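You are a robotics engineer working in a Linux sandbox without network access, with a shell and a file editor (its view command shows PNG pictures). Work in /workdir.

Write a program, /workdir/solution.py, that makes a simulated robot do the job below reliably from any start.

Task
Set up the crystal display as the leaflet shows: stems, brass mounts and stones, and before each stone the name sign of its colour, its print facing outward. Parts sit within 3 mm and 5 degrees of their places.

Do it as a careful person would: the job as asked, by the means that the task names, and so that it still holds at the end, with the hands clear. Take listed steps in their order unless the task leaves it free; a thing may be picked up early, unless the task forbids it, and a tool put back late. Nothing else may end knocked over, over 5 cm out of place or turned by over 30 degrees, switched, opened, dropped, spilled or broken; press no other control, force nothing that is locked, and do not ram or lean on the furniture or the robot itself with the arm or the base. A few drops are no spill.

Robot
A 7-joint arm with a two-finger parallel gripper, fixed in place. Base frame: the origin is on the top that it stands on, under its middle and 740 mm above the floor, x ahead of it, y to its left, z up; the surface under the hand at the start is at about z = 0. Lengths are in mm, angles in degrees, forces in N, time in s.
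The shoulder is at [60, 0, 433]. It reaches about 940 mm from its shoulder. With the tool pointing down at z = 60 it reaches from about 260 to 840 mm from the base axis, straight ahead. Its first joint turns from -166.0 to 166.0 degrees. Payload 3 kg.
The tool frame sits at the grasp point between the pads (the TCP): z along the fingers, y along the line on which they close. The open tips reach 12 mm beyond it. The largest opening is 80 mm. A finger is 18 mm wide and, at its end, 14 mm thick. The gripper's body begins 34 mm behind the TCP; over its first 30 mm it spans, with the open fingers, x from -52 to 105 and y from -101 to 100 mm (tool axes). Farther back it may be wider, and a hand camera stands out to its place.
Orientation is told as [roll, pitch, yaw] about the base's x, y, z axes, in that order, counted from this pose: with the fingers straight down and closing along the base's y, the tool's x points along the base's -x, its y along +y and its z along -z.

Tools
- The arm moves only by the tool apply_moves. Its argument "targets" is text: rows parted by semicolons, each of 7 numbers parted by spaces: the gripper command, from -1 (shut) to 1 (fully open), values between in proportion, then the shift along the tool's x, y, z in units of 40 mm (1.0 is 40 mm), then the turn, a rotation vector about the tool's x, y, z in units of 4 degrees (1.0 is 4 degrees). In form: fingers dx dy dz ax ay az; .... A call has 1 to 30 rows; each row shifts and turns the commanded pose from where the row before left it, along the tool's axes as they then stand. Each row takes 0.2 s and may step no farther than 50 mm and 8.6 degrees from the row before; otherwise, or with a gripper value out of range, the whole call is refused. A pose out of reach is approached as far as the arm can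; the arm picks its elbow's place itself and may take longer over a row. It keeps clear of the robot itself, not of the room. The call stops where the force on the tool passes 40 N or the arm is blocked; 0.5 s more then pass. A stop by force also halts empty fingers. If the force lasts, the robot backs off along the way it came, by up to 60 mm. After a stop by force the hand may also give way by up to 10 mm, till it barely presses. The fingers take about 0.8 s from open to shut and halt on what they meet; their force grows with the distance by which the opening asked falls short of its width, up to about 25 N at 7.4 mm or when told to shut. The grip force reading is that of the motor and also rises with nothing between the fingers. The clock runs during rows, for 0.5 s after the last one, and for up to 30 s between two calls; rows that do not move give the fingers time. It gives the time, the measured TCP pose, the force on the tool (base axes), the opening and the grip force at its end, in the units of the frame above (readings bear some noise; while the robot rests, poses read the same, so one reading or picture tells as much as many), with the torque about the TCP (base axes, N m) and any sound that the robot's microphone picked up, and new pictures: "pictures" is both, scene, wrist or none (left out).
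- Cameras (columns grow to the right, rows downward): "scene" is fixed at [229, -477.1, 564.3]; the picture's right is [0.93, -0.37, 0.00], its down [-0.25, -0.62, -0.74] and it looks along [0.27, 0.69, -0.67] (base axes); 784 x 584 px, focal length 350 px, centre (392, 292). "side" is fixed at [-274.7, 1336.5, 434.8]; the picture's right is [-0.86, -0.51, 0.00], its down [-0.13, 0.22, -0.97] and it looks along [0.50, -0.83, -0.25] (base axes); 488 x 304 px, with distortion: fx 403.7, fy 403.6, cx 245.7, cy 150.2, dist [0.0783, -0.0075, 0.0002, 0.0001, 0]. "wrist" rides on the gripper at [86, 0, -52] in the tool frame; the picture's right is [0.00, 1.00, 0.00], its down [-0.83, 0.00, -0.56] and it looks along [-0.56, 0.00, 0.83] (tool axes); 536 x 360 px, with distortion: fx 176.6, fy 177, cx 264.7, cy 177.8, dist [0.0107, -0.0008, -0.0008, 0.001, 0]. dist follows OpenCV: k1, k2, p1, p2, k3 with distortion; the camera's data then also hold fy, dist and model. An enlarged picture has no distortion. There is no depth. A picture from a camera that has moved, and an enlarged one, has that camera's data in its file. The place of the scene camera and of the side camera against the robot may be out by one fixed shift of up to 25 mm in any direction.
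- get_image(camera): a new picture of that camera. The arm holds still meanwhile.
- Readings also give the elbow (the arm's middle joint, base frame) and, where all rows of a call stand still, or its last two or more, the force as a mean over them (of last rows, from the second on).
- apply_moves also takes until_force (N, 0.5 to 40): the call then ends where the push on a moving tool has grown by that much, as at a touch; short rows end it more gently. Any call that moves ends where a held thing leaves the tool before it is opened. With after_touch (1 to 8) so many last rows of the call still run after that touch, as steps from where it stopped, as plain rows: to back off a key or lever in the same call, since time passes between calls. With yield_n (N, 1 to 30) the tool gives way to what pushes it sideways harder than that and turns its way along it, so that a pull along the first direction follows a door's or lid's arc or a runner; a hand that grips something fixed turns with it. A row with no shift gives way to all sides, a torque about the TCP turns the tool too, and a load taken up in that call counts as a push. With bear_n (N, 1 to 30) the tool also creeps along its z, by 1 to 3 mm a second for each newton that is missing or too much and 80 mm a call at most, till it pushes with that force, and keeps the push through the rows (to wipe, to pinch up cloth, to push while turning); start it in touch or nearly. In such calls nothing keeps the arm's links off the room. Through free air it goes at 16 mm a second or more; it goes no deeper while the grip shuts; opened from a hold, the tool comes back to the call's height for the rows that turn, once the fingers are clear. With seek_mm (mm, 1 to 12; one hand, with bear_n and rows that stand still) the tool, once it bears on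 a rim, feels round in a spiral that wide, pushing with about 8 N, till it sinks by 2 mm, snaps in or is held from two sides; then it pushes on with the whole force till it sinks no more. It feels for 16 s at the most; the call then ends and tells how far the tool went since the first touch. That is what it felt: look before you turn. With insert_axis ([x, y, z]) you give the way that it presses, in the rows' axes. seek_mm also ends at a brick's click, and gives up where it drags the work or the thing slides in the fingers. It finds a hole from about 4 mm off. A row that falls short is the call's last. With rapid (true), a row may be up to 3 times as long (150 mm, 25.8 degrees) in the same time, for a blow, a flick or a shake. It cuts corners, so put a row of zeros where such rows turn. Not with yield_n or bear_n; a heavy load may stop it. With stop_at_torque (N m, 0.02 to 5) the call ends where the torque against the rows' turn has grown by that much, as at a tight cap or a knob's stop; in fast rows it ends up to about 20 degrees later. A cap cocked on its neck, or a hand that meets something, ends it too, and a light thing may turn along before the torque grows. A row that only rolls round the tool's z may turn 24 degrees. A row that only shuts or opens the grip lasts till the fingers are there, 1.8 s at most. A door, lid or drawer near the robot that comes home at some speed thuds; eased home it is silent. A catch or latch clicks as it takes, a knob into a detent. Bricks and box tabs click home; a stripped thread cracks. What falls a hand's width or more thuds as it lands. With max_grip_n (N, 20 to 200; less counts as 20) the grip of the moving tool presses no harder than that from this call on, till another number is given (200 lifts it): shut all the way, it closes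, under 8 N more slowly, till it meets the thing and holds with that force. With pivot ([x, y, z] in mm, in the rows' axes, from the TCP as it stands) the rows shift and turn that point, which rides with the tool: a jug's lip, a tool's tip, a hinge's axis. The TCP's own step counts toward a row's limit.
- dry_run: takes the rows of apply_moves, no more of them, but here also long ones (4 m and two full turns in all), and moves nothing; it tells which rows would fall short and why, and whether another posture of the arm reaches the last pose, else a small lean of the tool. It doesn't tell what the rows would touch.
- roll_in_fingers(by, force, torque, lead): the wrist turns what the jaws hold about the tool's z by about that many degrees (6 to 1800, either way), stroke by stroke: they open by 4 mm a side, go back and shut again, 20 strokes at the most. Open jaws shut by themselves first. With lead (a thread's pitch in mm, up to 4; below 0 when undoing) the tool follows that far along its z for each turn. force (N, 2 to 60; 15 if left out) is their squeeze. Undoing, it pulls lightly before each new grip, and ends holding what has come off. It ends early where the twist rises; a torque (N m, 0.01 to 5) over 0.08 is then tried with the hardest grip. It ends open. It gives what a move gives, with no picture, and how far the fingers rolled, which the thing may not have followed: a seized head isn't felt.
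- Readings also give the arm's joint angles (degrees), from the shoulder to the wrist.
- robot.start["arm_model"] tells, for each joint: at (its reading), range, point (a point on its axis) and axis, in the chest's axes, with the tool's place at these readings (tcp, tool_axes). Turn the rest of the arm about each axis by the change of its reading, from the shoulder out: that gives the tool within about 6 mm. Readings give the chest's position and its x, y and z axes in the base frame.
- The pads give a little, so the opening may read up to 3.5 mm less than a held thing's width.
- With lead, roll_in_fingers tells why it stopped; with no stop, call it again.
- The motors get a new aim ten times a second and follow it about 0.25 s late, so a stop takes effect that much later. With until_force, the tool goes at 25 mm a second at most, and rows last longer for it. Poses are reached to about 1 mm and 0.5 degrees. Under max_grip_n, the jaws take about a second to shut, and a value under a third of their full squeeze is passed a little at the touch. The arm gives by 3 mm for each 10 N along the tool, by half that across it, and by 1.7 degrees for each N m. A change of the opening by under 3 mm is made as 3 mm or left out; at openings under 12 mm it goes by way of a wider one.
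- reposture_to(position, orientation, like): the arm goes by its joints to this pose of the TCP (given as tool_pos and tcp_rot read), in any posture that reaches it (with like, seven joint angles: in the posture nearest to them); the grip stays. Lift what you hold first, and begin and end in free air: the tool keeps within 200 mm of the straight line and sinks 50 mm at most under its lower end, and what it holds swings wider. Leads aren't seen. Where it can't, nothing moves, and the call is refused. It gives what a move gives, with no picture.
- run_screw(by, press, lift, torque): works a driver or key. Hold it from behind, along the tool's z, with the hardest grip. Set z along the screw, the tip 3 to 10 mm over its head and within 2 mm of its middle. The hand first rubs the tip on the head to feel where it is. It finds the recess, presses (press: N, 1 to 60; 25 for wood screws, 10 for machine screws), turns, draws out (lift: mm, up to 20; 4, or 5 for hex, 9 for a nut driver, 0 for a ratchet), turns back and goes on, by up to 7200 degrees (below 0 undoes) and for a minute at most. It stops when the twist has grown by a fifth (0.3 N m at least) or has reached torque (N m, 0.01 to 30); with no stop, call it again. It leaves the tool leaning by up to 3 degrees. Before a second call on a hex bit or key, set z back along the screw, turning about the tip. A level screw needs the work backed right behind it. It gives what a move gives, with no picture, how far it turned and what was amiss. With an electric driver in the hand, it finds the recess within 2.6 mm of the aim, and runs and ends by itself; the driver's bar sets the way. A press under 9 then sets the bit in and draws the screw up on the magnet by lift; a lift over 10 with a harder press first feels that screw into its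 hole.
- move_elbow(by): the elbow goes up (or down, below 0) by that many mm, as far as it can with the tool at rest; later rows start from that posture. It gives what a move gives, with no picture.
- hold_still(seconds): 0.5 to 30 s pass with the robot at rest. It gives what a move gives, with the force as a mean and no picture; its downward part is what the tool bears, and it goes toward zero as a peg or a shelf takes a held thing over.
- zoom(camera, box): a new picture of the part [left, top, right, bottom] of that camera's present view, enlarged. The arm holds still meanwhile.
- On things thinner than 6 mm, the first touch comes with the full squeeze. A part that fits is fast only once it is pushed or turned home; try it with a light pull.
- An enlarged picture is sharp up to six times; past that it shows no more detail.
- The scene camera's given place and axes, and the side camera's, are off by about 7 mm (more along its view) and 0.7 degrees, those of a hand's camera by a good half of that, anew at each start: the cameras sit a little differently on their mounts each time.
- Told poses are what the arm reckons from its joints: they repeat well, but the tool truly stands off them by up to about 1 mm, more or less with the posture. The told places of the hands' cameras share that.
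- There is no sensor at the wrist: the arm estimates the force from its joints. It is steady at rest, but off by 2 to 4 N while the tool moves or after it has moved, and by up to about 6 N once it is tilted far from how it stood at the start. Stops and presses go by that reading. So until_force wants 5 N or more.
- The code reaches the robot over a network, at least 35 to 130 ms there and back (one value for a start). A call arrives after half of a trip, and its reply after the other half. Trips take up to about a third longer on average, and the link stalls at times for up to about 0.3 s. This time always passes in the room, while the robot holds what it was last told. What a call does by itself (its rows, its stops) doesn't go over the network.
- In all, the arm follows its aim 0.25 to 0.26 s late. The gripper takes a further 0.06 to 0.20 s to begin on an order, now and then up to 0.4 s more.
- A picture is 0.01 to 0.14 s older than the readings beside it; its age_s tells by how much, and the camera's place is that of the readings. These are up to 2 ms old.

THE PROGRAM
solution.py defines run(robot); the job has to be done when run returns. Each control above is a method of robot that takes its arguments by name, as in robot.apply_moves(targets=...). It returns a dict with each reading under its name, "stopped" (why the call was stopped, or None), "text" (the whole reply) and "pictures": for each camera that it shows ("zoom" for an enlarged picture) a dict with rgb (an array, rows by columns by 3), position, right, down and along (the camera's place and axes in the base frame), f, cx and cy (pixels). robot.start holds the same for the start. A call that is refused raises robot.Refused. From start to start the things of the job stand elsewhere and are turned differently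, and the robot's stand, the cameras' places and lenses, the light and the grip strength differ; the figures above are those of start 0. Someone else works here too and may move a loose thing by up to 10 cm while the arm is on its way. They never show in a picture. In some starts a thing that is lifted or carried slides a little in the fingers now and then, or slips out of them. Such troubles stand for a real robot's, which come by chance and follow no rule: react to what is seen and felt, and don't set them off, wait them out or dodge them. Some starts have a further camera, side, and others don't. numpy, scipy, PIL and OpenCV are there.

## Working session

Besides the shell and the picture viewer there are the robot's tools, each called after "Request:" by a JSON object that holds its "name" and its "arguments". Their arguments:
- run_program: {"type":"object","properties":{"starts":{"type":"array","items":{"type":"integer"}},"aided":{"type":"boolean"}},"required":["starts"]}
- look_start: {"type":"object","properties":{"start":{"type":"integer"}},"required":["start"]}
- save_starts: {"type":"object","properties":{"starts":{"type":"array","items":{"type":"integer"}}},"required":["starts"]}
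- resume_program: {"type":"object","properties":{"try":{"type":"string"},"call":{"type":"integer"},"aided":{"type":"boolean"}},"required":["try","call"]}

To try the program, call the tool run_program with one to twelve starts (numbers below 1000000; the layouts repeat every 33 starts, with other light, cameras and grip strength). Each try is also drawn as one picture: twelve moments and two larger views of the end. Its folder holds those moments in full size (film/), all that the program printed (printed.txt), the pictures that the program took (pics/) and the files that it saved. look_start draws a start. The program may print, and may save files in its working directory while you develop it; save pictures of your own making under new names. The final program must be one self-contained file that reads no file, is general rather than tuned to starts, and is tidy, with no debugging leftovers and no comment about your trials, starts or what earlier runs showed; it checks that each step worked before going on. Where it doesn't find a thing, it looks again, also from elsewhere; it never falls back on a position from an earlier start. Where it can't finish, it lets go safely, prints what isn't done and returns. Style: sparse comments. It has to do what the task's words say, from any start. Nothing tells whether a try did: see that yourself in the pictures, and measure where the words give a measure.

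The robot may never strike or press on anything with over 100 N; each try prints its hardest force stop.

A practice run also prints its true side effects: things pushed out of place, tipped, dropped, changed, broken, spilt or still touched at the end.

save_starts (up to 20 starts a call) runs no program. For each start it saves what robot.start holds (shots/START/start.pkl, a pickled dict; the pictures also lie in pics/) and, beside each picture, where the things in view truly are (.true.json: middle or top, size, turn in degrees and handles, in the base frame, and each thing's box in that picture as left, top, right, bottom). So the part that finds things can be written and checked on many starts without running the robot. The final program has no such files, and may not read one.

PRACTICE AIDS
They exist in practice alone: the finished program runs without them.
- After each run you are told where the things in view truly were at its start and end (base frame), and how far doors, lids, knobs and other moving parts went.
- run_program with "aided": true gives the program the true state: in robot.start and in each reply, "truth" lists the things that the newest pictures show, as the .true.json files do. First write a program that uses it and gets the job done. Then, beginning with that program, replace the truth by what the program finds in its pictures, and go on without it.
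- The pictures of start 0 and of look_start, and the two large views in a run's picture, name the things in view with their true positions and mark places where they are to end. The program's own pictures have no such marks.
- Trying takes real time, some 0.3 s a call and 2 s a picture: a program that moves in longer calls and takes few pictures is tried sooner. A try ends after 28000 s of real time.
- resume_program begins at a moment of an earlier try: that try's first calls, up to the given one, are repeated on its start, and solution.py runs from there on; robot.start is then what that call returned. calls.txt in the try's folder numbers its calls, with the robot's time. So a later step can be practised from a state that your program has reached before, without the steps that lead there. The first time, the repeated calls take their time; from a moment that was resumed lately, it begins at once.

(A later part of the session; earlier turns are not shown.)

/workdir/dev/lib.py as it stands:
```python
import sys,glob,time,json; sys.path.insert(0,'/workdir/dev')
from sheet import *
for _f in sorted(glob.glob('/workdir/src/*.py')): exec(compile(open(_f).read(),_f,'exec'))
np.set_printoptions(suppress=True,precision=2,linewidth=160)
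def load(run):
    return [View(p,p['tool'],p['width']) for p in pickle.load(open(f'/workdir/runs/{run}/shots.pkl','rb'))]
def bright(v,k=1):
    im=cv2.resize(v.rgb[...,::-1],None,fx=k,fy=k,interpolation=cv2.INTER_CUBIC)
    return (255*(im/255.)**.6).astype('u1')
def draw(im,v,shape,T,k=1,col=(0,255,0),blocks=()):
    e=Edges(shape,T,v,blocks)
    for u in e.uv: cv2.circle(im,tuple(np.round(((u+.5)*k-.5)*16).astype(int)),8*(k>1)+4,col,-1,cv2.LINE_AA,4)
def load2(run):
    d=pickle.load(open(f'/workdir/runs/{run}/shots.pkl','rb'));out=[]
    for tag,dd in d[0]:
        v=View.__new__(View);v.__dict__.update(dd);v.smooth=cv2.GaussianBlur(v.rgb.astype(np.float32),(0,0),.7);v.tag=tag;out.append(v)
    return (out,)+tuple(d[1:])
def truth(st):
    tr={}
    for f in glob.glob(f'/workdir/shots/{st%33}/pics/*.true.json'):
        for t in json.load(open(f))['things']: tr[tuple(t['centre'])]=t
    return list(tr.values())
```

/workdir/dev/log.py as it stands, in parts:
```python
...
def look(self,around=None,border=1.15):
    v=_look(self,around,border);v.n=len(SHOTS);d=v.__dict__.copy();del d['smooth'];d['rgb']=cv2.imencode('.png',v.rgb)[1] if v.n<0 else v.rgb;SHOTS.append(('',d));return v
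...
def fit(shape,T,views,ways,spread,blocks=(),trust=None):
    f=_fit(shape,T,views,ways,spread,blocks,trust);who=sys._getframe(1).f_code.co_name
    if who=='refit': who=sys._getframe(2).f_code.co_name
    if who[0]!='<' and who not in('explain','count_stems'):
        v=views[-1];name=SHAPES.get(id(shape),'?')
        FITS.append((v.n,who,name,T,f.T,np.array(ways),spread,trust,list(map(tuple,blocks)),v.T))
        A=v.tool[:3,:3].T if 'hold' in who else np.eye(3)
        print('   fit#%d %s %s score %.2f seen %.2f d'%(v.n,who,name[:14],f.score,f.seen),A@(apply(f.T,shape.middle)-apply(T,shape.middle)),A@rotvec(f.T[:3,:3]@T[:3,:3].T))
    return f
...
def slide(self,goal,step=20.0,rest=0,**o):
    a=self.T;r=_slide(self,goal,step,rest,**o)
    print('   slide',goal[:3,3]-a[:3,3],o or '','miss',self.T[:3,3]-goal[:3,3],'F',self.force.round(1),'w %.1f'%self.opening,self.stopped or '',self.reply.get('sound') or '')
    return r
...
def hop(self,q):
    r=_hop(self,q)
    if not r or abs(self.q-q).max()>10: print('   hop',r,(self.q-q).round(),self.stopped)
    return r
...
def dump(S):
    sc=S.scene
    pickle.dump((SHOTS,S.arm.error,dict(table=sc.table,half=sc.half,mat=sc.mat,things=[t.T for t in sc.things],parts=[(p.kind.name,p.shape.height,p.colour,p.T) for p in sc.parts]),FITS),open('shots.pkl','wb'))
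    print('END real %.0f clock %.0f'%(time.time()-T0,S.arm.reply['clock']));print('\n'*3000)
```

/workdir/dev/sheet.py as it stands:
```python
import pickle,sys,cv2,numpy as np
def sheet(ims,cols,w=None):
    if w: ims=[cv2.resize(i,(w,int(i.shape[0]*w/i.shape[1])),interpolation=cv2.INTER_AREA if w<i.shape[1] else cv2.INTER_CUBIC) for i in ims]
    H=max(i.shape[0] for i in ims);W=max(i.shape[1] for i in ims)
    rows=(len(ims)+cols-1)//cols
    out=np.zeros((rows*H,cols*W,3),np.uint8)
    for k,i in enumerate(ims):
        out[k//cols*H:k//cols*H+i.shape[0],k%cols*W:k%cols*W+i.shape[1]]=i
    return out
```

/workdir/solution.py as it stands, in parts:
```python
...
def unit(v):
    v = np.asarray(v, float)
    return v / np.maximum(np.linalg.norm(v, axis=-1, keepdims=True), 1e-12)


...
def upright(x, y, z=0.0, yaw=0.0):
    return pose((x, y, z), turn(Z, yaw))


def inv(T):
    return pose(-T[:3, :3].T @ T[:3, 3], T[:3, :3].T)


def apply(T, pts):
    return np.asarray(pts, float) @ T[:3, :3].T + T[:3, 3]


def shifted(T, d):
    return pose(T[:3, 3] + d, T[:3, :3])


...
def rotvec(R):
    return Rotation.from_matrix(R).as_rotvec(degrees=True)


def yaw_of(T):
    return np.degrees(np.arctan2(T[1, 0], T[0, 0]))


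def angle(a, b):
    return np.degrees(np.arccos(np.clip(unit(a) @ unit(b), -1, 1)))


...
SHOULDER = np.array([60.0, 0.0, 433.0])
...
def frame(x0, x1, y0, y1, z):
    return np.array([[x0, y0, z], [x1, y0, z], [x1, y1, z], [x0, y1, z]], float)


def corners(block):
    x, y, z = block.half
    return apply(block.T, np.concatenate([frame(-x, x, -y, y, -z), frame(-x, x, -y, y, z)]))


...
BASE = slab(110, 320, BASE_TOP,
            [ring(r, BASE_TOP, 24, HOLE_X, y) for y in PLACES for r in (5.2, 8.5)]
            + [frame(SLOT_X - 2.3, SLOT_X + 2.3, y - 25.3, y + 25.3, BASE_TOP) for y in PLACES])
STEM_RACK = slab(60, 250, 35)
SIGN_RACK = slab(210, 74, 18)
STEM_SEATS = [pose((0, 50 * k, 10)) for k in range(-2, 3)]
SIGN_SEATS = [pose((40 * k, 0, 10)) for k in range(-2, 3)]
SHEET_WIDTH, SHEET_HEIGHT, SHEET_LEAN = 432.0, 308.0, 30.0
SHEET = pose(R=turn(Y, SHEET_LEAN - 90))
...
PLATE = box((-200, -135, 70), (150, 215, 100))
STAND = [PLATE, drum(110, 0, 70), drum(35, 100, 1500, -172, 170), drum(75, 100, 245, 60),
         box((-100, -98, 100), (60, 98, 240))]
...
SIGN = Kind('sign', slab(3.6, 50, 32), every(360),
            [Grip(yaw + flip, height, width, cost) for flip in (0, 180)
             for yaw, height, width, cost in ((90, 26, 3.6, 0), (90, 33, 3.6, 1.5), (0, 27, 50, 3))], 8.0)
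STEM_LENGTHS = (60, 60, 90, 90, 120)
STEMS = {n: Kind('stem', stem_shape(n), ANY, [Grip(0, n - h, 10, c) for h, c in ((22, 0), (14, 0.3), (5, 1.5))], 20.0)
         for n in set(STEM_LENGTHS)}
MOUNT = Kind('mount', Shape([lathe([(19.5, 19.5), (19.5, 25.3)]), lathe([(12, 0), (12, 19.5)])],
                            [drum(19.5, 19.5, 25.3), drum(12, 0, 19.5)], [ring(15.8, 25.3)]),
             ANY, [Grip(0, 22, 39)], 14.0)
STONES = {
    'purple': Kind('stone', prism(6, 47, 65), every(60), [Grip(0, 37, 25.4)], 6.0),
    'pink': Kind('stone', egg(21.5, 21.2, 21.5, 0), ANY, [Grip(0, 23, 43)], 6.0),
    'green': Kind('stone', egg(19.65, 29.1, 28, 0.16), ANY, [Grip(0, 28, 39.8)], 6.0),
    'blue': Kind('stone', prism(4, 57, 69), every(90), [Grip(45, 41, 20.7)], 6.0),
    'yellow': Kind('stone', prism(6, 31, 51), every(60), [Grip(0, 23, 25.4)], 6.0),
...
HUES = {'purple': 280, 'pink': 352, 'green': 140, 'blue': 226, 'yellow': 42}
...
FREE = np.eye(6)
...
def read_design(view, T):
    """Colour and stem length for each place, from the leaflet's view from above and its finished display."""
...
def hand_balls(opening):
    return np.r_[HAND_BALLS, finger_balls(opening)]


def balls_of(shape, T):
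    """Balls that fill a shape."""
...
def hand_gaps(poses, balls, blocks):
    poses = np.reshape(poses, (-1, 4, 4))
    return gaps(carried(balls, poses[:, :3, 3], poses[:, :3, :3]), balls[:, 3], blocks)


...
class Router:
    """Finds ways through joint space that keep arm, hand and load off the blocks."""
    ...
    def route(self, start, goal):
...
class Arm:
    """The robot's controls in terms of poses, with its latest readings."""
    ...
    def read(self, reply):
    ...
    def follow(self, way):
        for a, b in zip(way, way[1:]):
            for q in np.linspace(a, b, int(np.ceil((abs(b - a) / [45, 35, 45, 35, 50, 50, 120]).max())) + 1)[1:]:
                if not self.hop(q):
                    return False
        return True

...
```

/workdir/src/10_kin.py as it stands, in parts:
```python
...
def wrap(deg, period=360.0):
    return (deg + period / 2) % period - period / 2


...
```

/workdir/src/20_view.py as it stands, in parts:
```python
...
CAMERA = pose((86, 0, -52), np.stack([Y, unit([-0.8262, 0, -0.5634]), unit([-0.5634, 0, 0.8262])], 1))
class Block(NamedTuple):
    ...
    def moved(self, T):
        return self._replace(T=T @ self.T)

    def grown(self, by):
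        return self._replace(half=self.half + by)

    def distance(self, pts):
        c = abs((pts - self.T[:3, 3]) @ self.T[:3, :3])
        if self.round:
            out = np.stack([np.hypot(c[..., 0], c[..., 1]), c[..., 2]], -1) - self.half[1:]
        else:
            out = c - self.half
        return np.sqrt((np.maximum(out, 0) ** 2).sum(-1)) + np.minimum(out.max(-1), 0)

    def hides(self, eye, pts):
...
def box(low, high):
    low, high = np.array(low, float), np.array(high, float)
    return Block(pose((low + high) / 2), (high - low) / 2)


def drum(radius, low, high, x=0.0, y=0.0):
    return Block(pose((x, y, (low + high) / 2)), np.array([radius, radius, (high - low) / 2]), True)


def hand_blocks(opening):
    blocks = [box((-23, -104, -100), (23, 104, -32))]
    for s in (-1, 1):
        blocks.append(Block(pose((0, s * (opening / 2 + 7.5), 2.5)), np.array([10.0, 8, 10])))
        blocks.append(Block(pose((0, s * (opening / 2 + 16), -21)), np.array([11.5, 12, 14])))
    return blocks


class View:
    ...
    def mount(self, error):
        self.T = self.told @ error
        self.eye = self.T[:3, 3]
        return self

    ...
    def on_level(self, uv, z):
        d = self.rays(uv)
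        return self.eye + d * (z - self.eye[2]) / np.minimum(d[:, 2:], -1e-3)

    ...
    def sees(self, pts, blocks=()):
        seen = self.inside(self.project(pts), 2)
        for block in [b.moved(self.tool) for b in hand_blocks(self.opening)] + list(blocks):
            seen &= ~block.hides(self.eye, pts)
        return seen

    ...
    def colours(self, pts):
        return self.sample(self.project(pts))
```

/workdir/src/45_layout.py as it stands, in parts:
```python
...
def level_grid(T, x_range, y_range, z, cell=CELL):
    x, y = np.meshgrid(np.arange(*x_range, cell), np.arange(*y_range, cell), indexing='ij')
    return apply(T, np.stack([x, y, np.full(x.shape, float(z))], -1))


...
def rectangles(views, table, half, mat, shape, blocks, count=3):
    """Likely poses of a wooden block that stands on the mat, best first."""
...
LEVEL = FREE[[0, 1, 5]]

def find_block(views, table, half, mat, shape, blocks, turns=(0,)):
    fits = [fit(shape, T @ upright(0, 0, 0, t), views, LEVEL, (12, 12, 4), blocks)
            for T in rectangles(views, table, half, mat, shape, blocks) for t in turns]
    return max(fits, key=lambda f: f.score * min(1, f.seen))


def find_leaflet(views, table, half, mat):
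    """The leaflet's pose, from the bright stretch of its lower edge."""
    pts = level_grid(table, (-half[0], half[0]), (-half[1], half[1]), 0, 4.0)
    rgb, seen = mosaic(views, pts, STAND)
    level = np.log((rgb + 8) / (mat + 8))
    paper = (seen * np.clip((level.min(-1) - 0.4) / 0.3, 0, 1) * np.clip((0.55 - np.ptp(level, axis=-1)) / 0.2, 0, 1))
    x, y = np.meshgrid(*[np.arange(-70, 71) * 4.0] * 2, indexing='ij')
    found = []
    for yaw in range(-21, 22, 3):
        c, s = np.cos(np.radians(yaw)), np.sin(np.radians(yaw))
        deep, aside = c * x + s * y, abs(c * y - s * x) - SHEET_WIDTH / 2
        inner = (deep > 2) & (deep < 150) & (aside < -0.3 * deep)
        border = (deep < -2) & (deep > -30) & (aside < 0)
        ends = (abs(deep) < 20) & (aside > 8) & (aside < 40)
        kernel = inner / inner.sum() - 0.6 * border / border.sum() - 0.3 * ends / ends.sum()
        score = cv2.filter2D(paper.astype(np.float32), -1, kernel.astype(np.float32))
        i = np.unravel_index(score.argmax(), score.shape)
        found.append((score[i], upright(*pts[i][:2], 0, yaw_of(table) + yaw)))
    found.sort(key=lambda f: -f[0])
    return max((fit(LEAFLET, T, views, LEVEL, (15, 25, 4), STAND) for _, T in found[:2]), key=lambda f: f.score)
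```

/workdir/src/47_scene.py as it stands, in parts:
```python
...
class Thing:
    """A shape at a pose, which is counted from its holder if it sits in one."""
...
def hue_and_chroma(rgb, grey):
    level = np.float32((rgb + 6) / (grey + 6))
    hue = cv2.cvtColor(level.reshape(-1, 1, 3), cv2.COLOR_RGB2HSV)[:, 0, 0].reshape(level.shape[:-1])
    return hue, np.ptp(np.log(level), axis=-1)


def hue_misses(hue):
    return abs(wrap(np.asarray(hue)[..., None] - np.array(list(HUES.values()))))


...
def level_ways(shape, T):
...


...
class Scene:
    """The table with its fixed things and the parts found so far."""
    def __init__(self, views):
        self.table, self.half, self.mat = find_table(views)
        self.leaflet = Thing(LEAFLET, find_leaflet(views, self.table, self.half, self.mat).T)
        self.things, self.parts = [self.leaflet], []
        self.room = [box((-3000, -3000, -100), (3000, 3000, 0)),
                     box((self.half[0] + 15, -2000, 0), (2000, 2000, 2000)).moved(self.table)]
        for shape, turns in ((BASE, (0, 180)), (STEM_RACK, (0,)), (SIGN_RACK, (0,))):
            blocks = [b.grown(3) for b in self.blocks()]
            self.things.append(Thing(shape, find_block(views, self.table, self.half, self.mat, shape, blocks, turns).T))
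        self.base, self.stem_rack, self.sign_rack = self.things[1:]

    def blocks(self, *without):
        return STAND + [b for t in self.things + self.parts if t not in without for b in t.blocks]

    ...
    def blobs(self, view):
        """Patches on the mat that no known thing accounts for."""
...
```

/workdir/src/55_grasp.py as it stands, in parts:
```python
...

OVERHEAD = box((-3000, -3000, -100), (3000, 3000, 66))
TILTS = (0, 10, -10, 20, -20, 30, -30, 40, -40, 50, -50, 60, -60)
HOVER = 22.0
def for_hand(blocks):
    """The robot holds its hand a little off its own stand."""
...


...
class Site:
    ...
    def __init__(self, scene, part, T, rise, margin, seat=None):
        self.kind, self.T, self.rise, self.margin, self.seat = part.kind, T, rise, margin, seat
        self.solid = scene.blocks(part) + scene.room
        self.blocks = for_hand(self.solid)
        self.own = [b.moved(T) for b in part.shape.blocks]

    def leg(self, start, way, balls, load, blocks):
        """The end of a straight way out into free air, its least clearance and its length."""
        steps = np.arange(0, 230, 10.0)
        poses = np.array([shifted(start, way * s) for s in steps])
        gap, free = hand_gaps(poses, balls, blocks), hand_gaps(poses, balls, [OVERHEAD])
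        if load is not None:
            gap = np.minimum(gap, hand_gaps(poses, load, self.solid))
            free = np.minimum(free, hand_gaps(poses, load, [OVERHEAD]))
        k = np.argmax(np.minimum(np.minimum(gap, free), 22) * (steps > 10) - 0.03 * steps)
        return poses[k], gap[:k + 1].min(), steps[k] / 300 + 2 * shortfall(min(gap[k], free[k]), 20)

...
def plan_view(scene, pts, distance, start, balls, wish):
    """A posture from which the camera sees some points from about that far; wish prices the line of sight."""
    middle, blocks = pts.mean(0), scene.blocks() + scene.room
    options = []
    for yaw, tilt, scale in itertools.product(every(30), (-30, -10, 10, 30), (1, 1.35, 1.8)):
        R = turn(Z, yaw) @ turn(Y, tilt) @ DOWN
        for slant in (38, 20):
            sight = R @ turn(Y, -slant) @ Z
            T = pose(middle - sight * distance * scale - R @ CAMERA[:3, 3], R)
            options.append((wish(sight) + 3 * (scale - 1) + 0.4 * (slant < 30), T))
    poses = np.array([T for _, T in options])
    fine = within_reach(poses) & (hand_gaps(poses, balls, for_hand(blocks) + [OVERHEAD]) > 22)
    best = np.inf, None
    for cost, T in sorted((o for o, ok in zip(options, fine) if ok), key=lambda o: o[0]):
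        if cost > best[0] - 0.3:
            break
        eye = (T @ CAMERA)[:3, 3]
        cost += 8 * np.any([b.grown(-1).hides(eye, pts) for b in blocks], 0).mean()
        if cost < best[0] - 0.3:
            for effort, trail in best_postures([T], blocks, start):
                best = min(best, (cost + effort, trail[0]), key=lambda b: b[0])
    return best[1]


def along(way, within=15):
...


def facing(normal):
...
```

View /tmp/a.png

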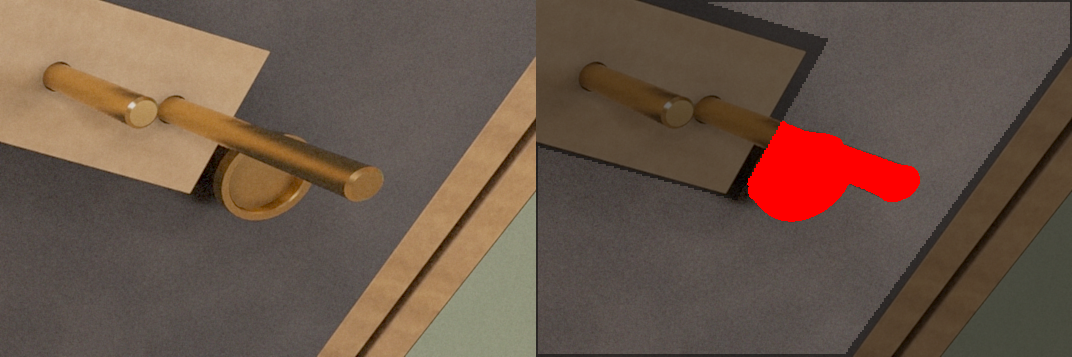

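```bash
cd /workdir && python - <<'E'
def sub(f,a,b,n=1):
    s=open(f).read(); assert a in s,(f,a); open(f,'w').write(s.replace(a,b) if n==0 else s.replace(a,b,n))
f='src/55_grasp.py'
sub(f,"OVERHEAD = box((-3000, -3000, -100), (3000, 3000, 66))\n","")
sub(f,"        self.blocks = for_hand(self.solid)\n","        self.blocks, self.low = for_hand(self.solid), [scene.low]\n")
sub(f,"hand_gaps(poses, balls, [OVERHEAD])","hand_gaps(poses, balls, self.low)")
sub(f,"hand_gaps(poses, load, [OVERHEAD])","hand_gaps(poses, load, self.low)")
sub(f,"for_hand(blocks) + [OVERHEAD]","for_hand(blocks) + [scene.low]")
f='src/20_view.py'
sub(f,"def drum(","def under(z):\n    return box((-3000, -3000, -100), (3000, 3000, z))\n\n\ndef drum(")
f='src/47_scene.py'
s=open(f).read()
a=s.index("        self.room = [box((-3000");b=s.index("    def blocks(self, *without)")
s=s[:a]+'''        self.room = [under(0), box((self.half[0] + 15, -2000, 0), (2000, 2000, 2000)).moved(self.table)]
        self.low = under(135)
        for shape in (BASE, STEM_RACK, SIGN_RACK):
            self.things.append(Thing(shape, self.find_block(shape, views).T))
        self.base, self.stem_rack, self.sign_rack = self.things[1:]

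    def find_block(self, shape, views):
        others = [t for t in self.things if t.shape is not shape]
        blocks = [b.grown(3) for b in STAND + [b for t in others for b in t.blocks]]
        fits = [fit(shape, T @ upright(0, 0, 0, t), views, LEVEL, (12, 12, 4), blocks)
                for T in rectangles(views, self.table, self.half, self.mat, shape, blocks)
                for t in (0, 180)[:1 + (shape is BASE)]]
        return max(fits, key=lambda f: f.score * min(1, f.seen))

'''+s[b:]
open(f,'w').write(s)
f='src/45_layout.py'
s=open(f).read()
a=s.index("def find_block(");b=s.index("def find_leaflet")
open(f,'w').write(s[:a]+s[b:])
E
cat > src/70_job.py <<'E'


# ---------------------------------------------------------------- looking over the table

class Trouble(Exception):
    """A step did not work as planned."""


SURVEY = np.array([0, -34, 0, 142, 0, 82, 0.0])
LOOSE = [(MOUNT, None)] + [(kind, colour) for colour, kind in STONES.items()]


class Surveyor:
    """Moves the wrist camera about and keeps the scene up to date."""

    def __init__(self, robot):
        self.arm = Arm(robot)
        self.scene, self.views = None, []
        self.part = self.held = None

    def balls(self):
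        balls = hand_balls(self.arm.opening)
        return np.r_[balls, balls_of(self.part.shape, self.held)] if self.part else balls

    def travel(self, q):
        for _ in range(4):
            blocks = for_hand(self.scene.blocks(self.part)) + self.scene.room
            way = Router(self.balls(), blocks, [self.scene.low]).route(self.arm.q, q)
            if way and self.arm.follow(way):
                return
            if self.arm.stopped:
                raise Trouble('stopped on the way: %s' % self.arm.stopped)
            self.arm.slide(shifted(self.arm.T, 30 * Z), until_force=15)
        raise Trouble('found no way')

    def see(self, pts, distance=260.0, wish=along(-Z, 70), stay=0.0, wide=False):
        """A picture of some points; the arm stays if it sees them from within stay mm."""
        eye = self.arm.T @ CAMERA
        c = apply(inv(eye), pts)
        near = [b.moved(self.arm.T).grown(4) for b in hand_blocks(self.arm.opening)] + STAND
        inner = (pts + 3 * pts.mean(0)) / 4
        if not ((abs(c[:, :2]) < c[:, 2:] * [1.4, 0.95]).all() and np.linalg.norm(c, axis=1).mean() < stay
                and not any(b.hides(eye[:3, 3], pts).any() for b in near)
                and not any(b.grown(6).hides(eye[:3, 3], inner).any() for b in self.scene.blocks())):
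            q = plan_view(self.scene, pts, distance, self.arm.q, self.balls(), wish)
            if q is None:
                raise Trouble('found no place to look from')
            self.travel(q)
        return self.arm.look(None if wide else pts)

    def sweep(self, near=None, known=(), reach=540.0):
        """Wide pictures of what the known views don't show of the mat, those near a point first."""
        scene = self.scene
        pts = level_grid(scene.table, *[(30 - h, h - 20) for h in scene.half], 10, 35.0).reshape(-1, 3)
        pts = pts[np.min([b.distance(pts) for b in scene.blocks()], 0) > 25]
        pts = pts[(apply(inv(scene.leaflet.T), pts)[:, 0] < 0) | (abs(apply(inv(scene.leaflet.T), pts)[:, 1]) > 230)]
        pts = pts[PLATE.distance(pts + 75 * Z) > 0]
        apart = np.linalg.norm(pts[:, None] - pts, axis=-1)

        def hidden(view):
            return ~view.sees(pts, scene.blocks()) | (np.linalg.norm(pts - view.eye, axis=1) > reach)

        todo = np.all([np.ones(len(pts), bool)] + [hidden(v) for v in known], 0)
        while todo.any():
            crowd = (apart < 110) @ todo.astype(int)
            merit = crowd if near is None else 4 * np.minimum(crowd, 15) - np.linalg.norm(pts - near, axis=1)
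            k = np.where(todo, merit, -np.inf).argmax()
            if near is None and crowd[k] < 8:
                return
            patch = pts[todo & (apart[k] < 110)]
            todo &= apart[k] > 60
            try:
                view = self.see(patch, 340, wide=True)
            except Trouble:
                continue
            todo &= hidden(view)
            yield view

    def survey(self):
        arm = self.arm
        heading = np.degrees(np.arctan2(*(arm.T[:3, 3] - SHOULDER)[1::-1]))
        arm.hop(np.r_[heading, SURVEY[1:]])
        for heading in np.linspace(-90, 90, 7)[::1 if heading < 0 else -1]:
            if arm.hop(np.r_[heading, SURVEY[1:]]):
                self.views.append(arm.look())
        self.scene = Scene(self.views)

    def calibrate(self):
        base = self.scene.base
        views = [self.see(base.points, far, along(base.T[:3, :3] @ way))
                 for far, way in ((260, (1, 0, -1.2)), (300, (0, 1, -3)), (240, (-1, 0, -2)), (300, (0, -1, -1.2)))]
        for spread in ((12, 12, 8, 3), (2, 2, 2, 1)):
            fits = [fit(BASE, base.T, [v], FREE[[0, 1, 2, 5]], spread, STAND) for v in views]
            good = [k for k, f in enumerate(fits) if f.score > 0.45]
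            if len(good) < 3:
                raise Trouble('the base is not where it seemed')
            self.arm.error, base.T = calibrate([views[k] for k in good], [fits[k].T for k in good],
                                               self.arm.error, STAND)
            for view in self.views + views:
                view.mount(self.arm.error)
        self.views += list(self.sweep(known=self.views + views, reach=800.0))
        self.scene = Scene(self.views + views)
        self.scene.base.T = base.T

    def refit(self, thing, views, spread, blocks=None):
        blocks = self.scene.blocks(thing) if blocks is None else blocks
        return fit(thing.shape, thing.T, views, level_ways(thing.shape, thing.T), spread, blocks)

    def find_again(self, thing):
        """Looks for a rack or the base that is not where it seemed."""
        views = []
        for view in self.sweep(thing.middle):
            views.append(view)
            found = self.scene.find_block(thing.shape, views)
            if found.score > 0.6 and found.seen > 0.6:
                flip = thing.shape is not BASE and found.T[:3, 0] @ thing.T[:3, 0] < 0
                thing.T = found.T @ upright(0, 0, 0, 180 * flip)
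                return
        raise Trouble('a rack or the base was not found')

    def see_rack(self, rack, height, wish):
        for again in (False, True):
            if again:
                self.find_again(rack)
            view = self.see(np.r_[rack.points, rack.points + (height - rack.shape.height) * Z], 300, wish())
            found = self.refit(rack, [view], (10, 10, 4))
            if found.score > 0.5:
                rack.T = found.T
                return view
        raise Trouble('a rack was not found')

    def count_stems(self):
        rack = self.scene.stem_rack

        def wish():
            return along(rack.T[:3, 0] * np.sign(rack.T[:3, 0] @ (rack.middle - SHOULDER)) - 1.2 * Z, 25)

        view = self.see_rack(rack, 135, wish)
        merits = np.zeros((len(STEM_SEATS), len(STEM_LENGTHS)))
        for (i, seat), (length, kind) in itertools.product(enumerate(STEM_SEATS), STEMS.items()):
            found = fit(kind.shape, rack.T @ seat, [view], FREE[[0, 1, 3, 4]], (1, 1, 1, 1), rack.blocks)
            merits[i, np.equal(STEM_LENGTHS, length)] = (found.score - 0.4) * (length - 15)
        for i, k in zip(*optimize.linear_sum_assignment(-merits)):
            kind = STEMS[STEM_LENGTHS[k]]
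            self.scene.parts.append(Thing(kind.shape, STEM_SEATS[i], kind, holder=rack))
        self.scene.low = under(66)

    def count_signs(self):
        rack = self.scene.sign_rack
        if rack.T[:3, 0] @ self.scene.table[:3, 0] < 0:
            rack.T = rack.T @ upright(0, 0, 0, 180)
        signs = [Thing(SIGN.shape, seat, SIGN, holder=rack) for seat in SIGN_SEATS]
        self.scene.parts += signs
        view = self.see_rack(rack, 45, lambda: facing(-rack.T[:3, 0]))
        misses = []
        for sign in signs:
            miss = self.print_misses(sign, view)
            for _ in range(2):
                if miss is None:
                    miss = self.print_misses(sign, self.see(sign.points, 250, facing(-sign.T[:3, 0])))
                if miss is None:
                    sign.local = sign.local @ upright(0, 0, 0, 180)
            misses.append(np.full(len(HUES), 60.0) if miss is None else miss)
        for i, k in zip(*optimize.linear_sum_assignment(misses)):
            signs[i].colour = list(HUES)[k]

    def print_misses(self, sign, view):
        """How far the hue of a sign's front is from each colour, or None if no print shows."""
        y, z = np.meshgrid(np.linspace(-20, 20, 41), np.linspace(14, 28, 15))
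        pts = apply(sign.T, np.c_[np.full(y.size, -2), y.ravel(), z.ravel()])
        pts = pts[view.sees(pts, self.scene.blocks(sign))]
        if len(pts) < 150 or unit(sign.middle - view.eye) @ sign.T[:3, 0] < 0.22:
            return None
        rgb = view.colours(pts)
        hue, chroma = hue_and_chroma(rgb, self.scene.mat)
        misses = np.median(hue_misses(hue[chroma >= np.median(chroma)]), 0)
        lettering = np.percentile(abs(np.diff(np.log(rgb.sum(1) + 20))), 85)
        return misses if lettering > 0.03 or misses[:-1].min() < 20 else None

    def read_leaflet(self):
        leaflet = self.scene.leaflet
        lower = frame(0, SHEET_HEIGHT / 2, -SHEET_WIDTH / 2, SHEET_WIDTH / 2, 0)
        for far, aside in ((330, 0), (300, 0.4), (300, -0.4), (420, 0)):
            view = self.see(apply(leaflet.T @ SHEET, lower), far, along(leaflet.T[:3, :3] @ [1, aside, -0.9], 25))
            leaflet.T = self.refit(leaflet, [view], (12, 12, 2)).T
            design = read_design(view, leaflet.T)
            if design:
                return design
        raise Trouble('the leaflet could not be read')

    def missing(self):
        """The loose parts whose place is not known, as kind and colour."""
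        parts = self.scene.parts
        wanted = [(kind, colour) for colour, kind in STONES.items() if not any(p.kind is kind for p in parts)]
        return wanted + [(MOUNT, None)] * (sum(p.kind is MOUNT for p in parts) < 5)

    def gather(self, views):
        """Takes a closer look at whatever stands on the mat unaccounted for."""
        scene, spots = self.scene, []
        for blob in sorted((b for v in views for b in scene.blobs(v)), key=lambda b: b.grain):
            spot = blob.view.on_level(blob.uv, 22)[0]
            if all(np.linalg.norm(spot - s) > 35 for _, s in spots):
                score, thing = scene.explain(blob, views, LOOSE, False)
                if score > 0.12:
                    spots.append((score, thing.middle))
        for _, spot in sorted(spots, key=lambda s: (s[0] < 0.28, np.arctan2(s[1][1], s[1][0]))):
            if not self.missing():
                return
            if any(np.linalg.norm(p.middle - spot) < 25 for p in scene.parts):
                continue
            view = self.see(spot + corners(box((-45, -45, -25), (45, 45, 40))), 330, stay=600)
            for blob in scene.blobs(view):
                score, thing = scene.explain(blob, [view], LOOSE, False)
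                if (score > 0.42 and any(thing.kind is kind for kind, _ in self.missing())
                        and all(np.linalg.norm(p.middle - thing.middle) > 20 for p in scene.parts)):
                    scene.parts.append(thing)

    def take_stock(self):
        self.survey()
        self.calibrate()
        self.count_stems()
        design = self.read_leaflet()
        self.count_signs()
        self.gather(self.views)
        for view in self.sweep(self.scene.base.middle, self.views) if self.missing() else ():
            self.gather([view])
            if not self.missing():
                break
        return design
E
cat >> dev/log.py <<'E'
_ex=Scene.explain
def explain(self,blob,views,*a):
    s,t=_ex(self,blob,views,*a)
    if len(views)==1 and t: print('   blob#%d'%blob.view.n,blob.colour,'%.2f'%s,t,t.T[:3,3].round(1),round(yaw_of(t.T)),'tilt %d'%angle(t.T[:3,2],Z))
    return s,t
Scene.explain=explain
_pm=Surveyor.print_misses
def pm(self,sign,view):
    r=_pm(self,sign,view);print('   print#%d'%view.n,None if r is None else r.round());return r
Surveyor.print_misses=pm
E
cat > dev/e6.py <<'E'
def run(robot):
    S=Surveyor(robot)
    try:
        d=S.take_stock();print('DESIGN',d);print('MISSING',[(k.name,c) for k,c in S.missing()],'views',len(S.views),len(SHOTS),'err',S.arm.error[:3,3],rotvec(S.arm.error[:3,:3]))
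    except Exception: print(traceback.format_exc())
    dump(S)
E
cat src/*.py dev/log.py dev/e6.py > solution.py; python -c "import solution"; df -h /workdir | tail -1; du -sh runs
```

```text
/dev/vda        252G  1.8G   80G   3% /
301M	runs
```

Request:
{"name": "run_program", "arguments": {"starts": [7,14]}}

```text
start 7: the program ran to its end; ended at 101 s after 61 calls; force stops 0; side effects: none; picture: runs/010_start7/film.png
truly, at the start (base frame, mm): short brass stem middle [752.0, 176.0, 42.0], turned -136.0 degrees; brass mount middle [457.0, 280.0, 13.0], turned -157.0 degrees; purple amethyst stone middle [175.0, -283.0, 33.0], turned 51.0 degrees; purple name sign middle [331.0, -119.0, 28.0], turned -136.0 degrees; medium brass stem middle [824.0, 245.0, 57.0], turned -136.0 degrees; brass mount middle [437.0, 207.0, 13.0], turned -120.0 degrees; pink rose quartz stone middle [285.0, 77.0, 22.0], turned 99.0 degrees; pink name sign middle [387.0, -177.0, 28.0], turned -136.0 degrees; long brass stem middle [859.0, 280.0, 72.0], turned -136.0 degrees; brass mount middle [635.0, 371.0, 13.0], turned 95.0 degrees; green malachite stone middle [530.0, -36.0, 29.0], turned -6.0 degrees; green name sign middle [276.0, -61.0, 28.0], turned -136.0 degrees; medium brass stem middle [716.0, 141.0, 57.0], turned -136.0 degrees; brass mount middle [813.0, -1.0, 13.0], turned -72.0 degrees; blue lapis stone middle [210.0, -176.0, 35.0], turned -59.0 degrees; blue name sign middle [359.0, -148.0, 28.0], turned -136.0 degrees
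truly, at the end (base frame, mm): short brass stem middle [752.0, 176.0, 42.0], turned -136.0 degrees; brass mount middle [457.0, 280.0, 13.0], turned -157.0 degrees; purple amethyst stone middle [175.0, -283.0, 33.0], turned 51.0 degrees; purple name sign middle [331.0, -119.0, 28.0], turned -136.0 degrees; medium brass stem middle [824.0, 245.0, 57.0], turned -136.0 degrees; brass mount middle [437.0, 207.0, 13.0], turned -120.0 degrees; pink rose quartz stone middle [285.0, 77.0, 22.0], turned 99.0 degrees; pink name sign middle [387.0, -177.0, 28.0], turned -136.0 degrees; long brass stem middle [859.0, 280.0, 72.0], turned -136.0 degrees; brass mount middle [635.0, 371.0, 13.0], turned 95.0 degrees; green malachite stone middle [530.0, -36.0, 29.0], turned -6.0 degrees; green name sign middle [276.0, -61.0, 28.0], turned -136.0 degrees; medium brass stem middle [716.0, 141.0, 57.0], turned -136.0 degrees; brass mount middle [813.0, -1.0, 13.0], turned -72.0 degrees; blue lapis stone middle [210.0, -176.0, 35.0], turned -59.0 degrees; blue name sign middle [359.0, -148.0, 28.0], turned -136.0 degrees

start 14: the program ran to its end; ended at 96 s after 59 calls; force stops 0; side effects: none; picture: runs/010_start14/film.png
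truly, at the start (base frame, mm): short brass stem middle [695.0, 106.0, 42.0], turned -139.0 degrees; brass mount middle [558.0, 5.0, 13.0], turned -1.0 degrees; purple amethyst stone middle [114.0, -460.0, 33.0], turned 118.0 degrees; purple name sign middle [186.0, -182.0, 28.0], turned -163.0 degrees; medium brass stem middle [770.0, 172.0, 57.0], turned -139.0 degrees; brass mount middle [423.0, 284.0, 13.0], turned -127.0 degrees; pink rose quartz stone middle [344.0, -373.0, 22.0], turned 20.0 degrees; pink name sign middle [209.0, -258.0, 28.0], turned -163.0 degrees; long brass stem middle [807.0, 205.0, 72.0], turned -139.0 degrees; brass mount middle [617.0, 167.0, 13.0], turned -62.0 degrees; green malachite stone middle [309.0, -297.0, 29.0], turned 14.0 degrees; green name sign middle [163.0, -105.0, 28.0], turned -163.0 degrees; medium brass stem middle [657.0, 72.0, 57.0], turned -139.0 degrees; brass mount middle [463.0, -110.0, 13.0], turned 113.0 degrees; blue lapis stone middle [383.0, -490.0, 35.0], turned 87.0 degrees; blue name sign middle [198.0, -220.0, 28.0], turned -163.0 degrees
truly, at the end (base frame, mm): short brass stem middle [695.0, 106.0, 42.0], turned -139.0 degrees; brass mount middle [558.0, 5.0, 13.0], turned -1.0 degrees; purple amethyst stone middle [114.0, -460.0, 33.0], turned 118.0 degrees; purple name sign middle [186.0, -182.0, 28.0], turned -163.0 degrees; medium brass stem middle [770.0, 172.0, 57.0], turned -139.0 degrees; brass mount middle [423.0, 284.0, 13.0], turned -127.0 degrees; pink rose quartz stone middle [344.0, -373.0, 22.0], turned 20.0 degrees; pink name sign middle [209.0, -258.0, 28.0], turned -163.0 degrees; long brass stem middle [807.0, 205.0, 72.0], turned -139.0 degrees; brass mount middle [617.0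, 167.0, 13.0], turned -62.0 degrees; green malachite stone middle [309.0, -297.0, 29.0], turned 14.0 degrees; green name sign middle [163.0, -105.0, 28.0], turned -163.0 degrees; medium brass stem middle [657.0, 72.0, 57.0], turned -139.0 degrees; brass mount middle [463.0, -110.0, 13.0], turned 113.0 degrees; blue lapis stone middle [383.0, -490.0, 35.0], turned 87.0 degrees; blue name sign middle [198.0, -220.0, 28.0], turned -163.0 degrees
```

```bash
cd /workdir && cat > dev/chk.py <<'E'
from lib import *
import re
def check(run):
    st=int(run.split('start')[1]);d=pickle.load(open(f'/workdir/runs/{run}/shots.pkl','rb'));sc=d[2]
    txt=open(f'/workdir/runs/{run}/printed.txt').read()
    bad=[];worst=0
    for t in truth(st):
        n=t['name'];c=np.array(t['centre'])
        cand=[(np.linalg.norm(T[:2,3]-c[:2]),k,h,col,T) for k,h,col,T in sc['parts'] if k in n and (col is None or col in n) and (k!='stem' or h==t['size'][2])]
        if not cand: bad.append(n+' missing');continue
        e=min(cand,key=lambda x:x[0]);worst=max(worst,e[0])
        if e[0]>4: bad.append('%s %.0f'%(n,e[0]))
        if e[1]=='sign' and abs(wrap(yaw_of(e[4])-t['yaw']-90))>3: bad.append('%s yaw %.0f'%(n,wrap(yaw_of(e[4])-t['yaw']-90)))
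    low=[l.split()[1:5] for l in txt.splitlines() if 'fit#' in l and 'score' in l and float(l.split('score')[1].split()[0])<0.6]
    ok="('purple', 60), ('pink', 90), ('green', 120), ('blue', 90), ('yellow', 60)" in txt
    print(run,len(sc['parts']),'worst %.1f'%worst,bad,'' if ok else 'DESIGN?',low,re.findall(r'MISSING (.*) err',txt),re.findall(r'END (.*)',txt),re.findall(r'\n(\w*(?:Trouble|Error).*)',txt))
for p in sys.argv[1:]:
    for r in sorted(glob.glob(f'/workdir/runs/{p}_*')): check(r.split('/')[-1])
E
cd dev; python chk.py 010
```

```text
010_start14 20 worst 1.7 []  [['find_block', 'BASE', 'score', '0.38'], ['find_block', 'BASE', 'score', '0.49'], ['find_block', 'BASE', 'score', '0.30'], ['find_block', 'BASE', 'score', '0.54'], ['find_block', 'BASE', 'score', '0.30'], ['find_block', 'STEM_RACK', 'score', '0.40'], ['find_block', 'SIGN_RACK', 'score', '0.44'], ['find_block', 'SIGN_RACK', 'score', '0.44'], ['find_block', 'BASE', 'score', '0.50'], ['find_block', 'BASE', 'score', '0.37'], ['find_block', 'BASE', 'score', '0.36'], ['find_block', 'STEM_RACK', 'score', '0.54'], ['find_block', 'STEM_RACK', 'score', '0.58'], ['find_block', 'SIGN_RACK', 'score', '0.54']] ['[] views 8 24'] ['real 64 clock 95'] []
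010_start7 20 worst 1.8 []  [['find_block', 'BASE', 'score', '0.56'], ['find_block', 'BASE', 'score', '0.32'], ['find_block', 'BASE', 'score', '0.38'], ['find_block', 'BASE', 'score', '0.28'], ['find_block', 'BASE', 'score', '0.32'], ['find_block', 'BASE', 'score', '0.23'], ['find_block', 'STEM_RACK', 'score', '0.51'], ['find_block', 'STEM_RACK', 'score', '0.38'], ['find_block', 'STEM_RACK', 'score', '0.41'], ['find_block', 'SIGN_RACK', 'score', '0.53'], ['find_block', 'BASE', 'score', '0.48'], ['find_block', 'BASE', 'score', '0.51'], ['find_block', 'BASE', 'score', '0.38'], ['find_block', 'BASE', 'score', '0.54'], ['find_block', 'BASE', 'score', '0.37'], ['find_block', 'STEM_RACK', 'score', '0.56'], ['find_block', 'STEM_RACK', 'score', '0.55'], ['find_block', 'SIGN_RACK', 'score', '0.52']] ['[] views 8 23'] ['real 64 clock 100'] []
```

```bash
cd /workdir && sed -i "s/if 'fit#' in l and 'score' in l and/if 'fit#' in l and 'find_block' not in l and/" dev/chk.py && sed -i "s/not in('explain','count_stems')/not in('explain','count_stems','find_block')/" dev/log.py && cat src/*.py dev/log.py dev/e6.py > solution.py
```

```text
(no output)
```

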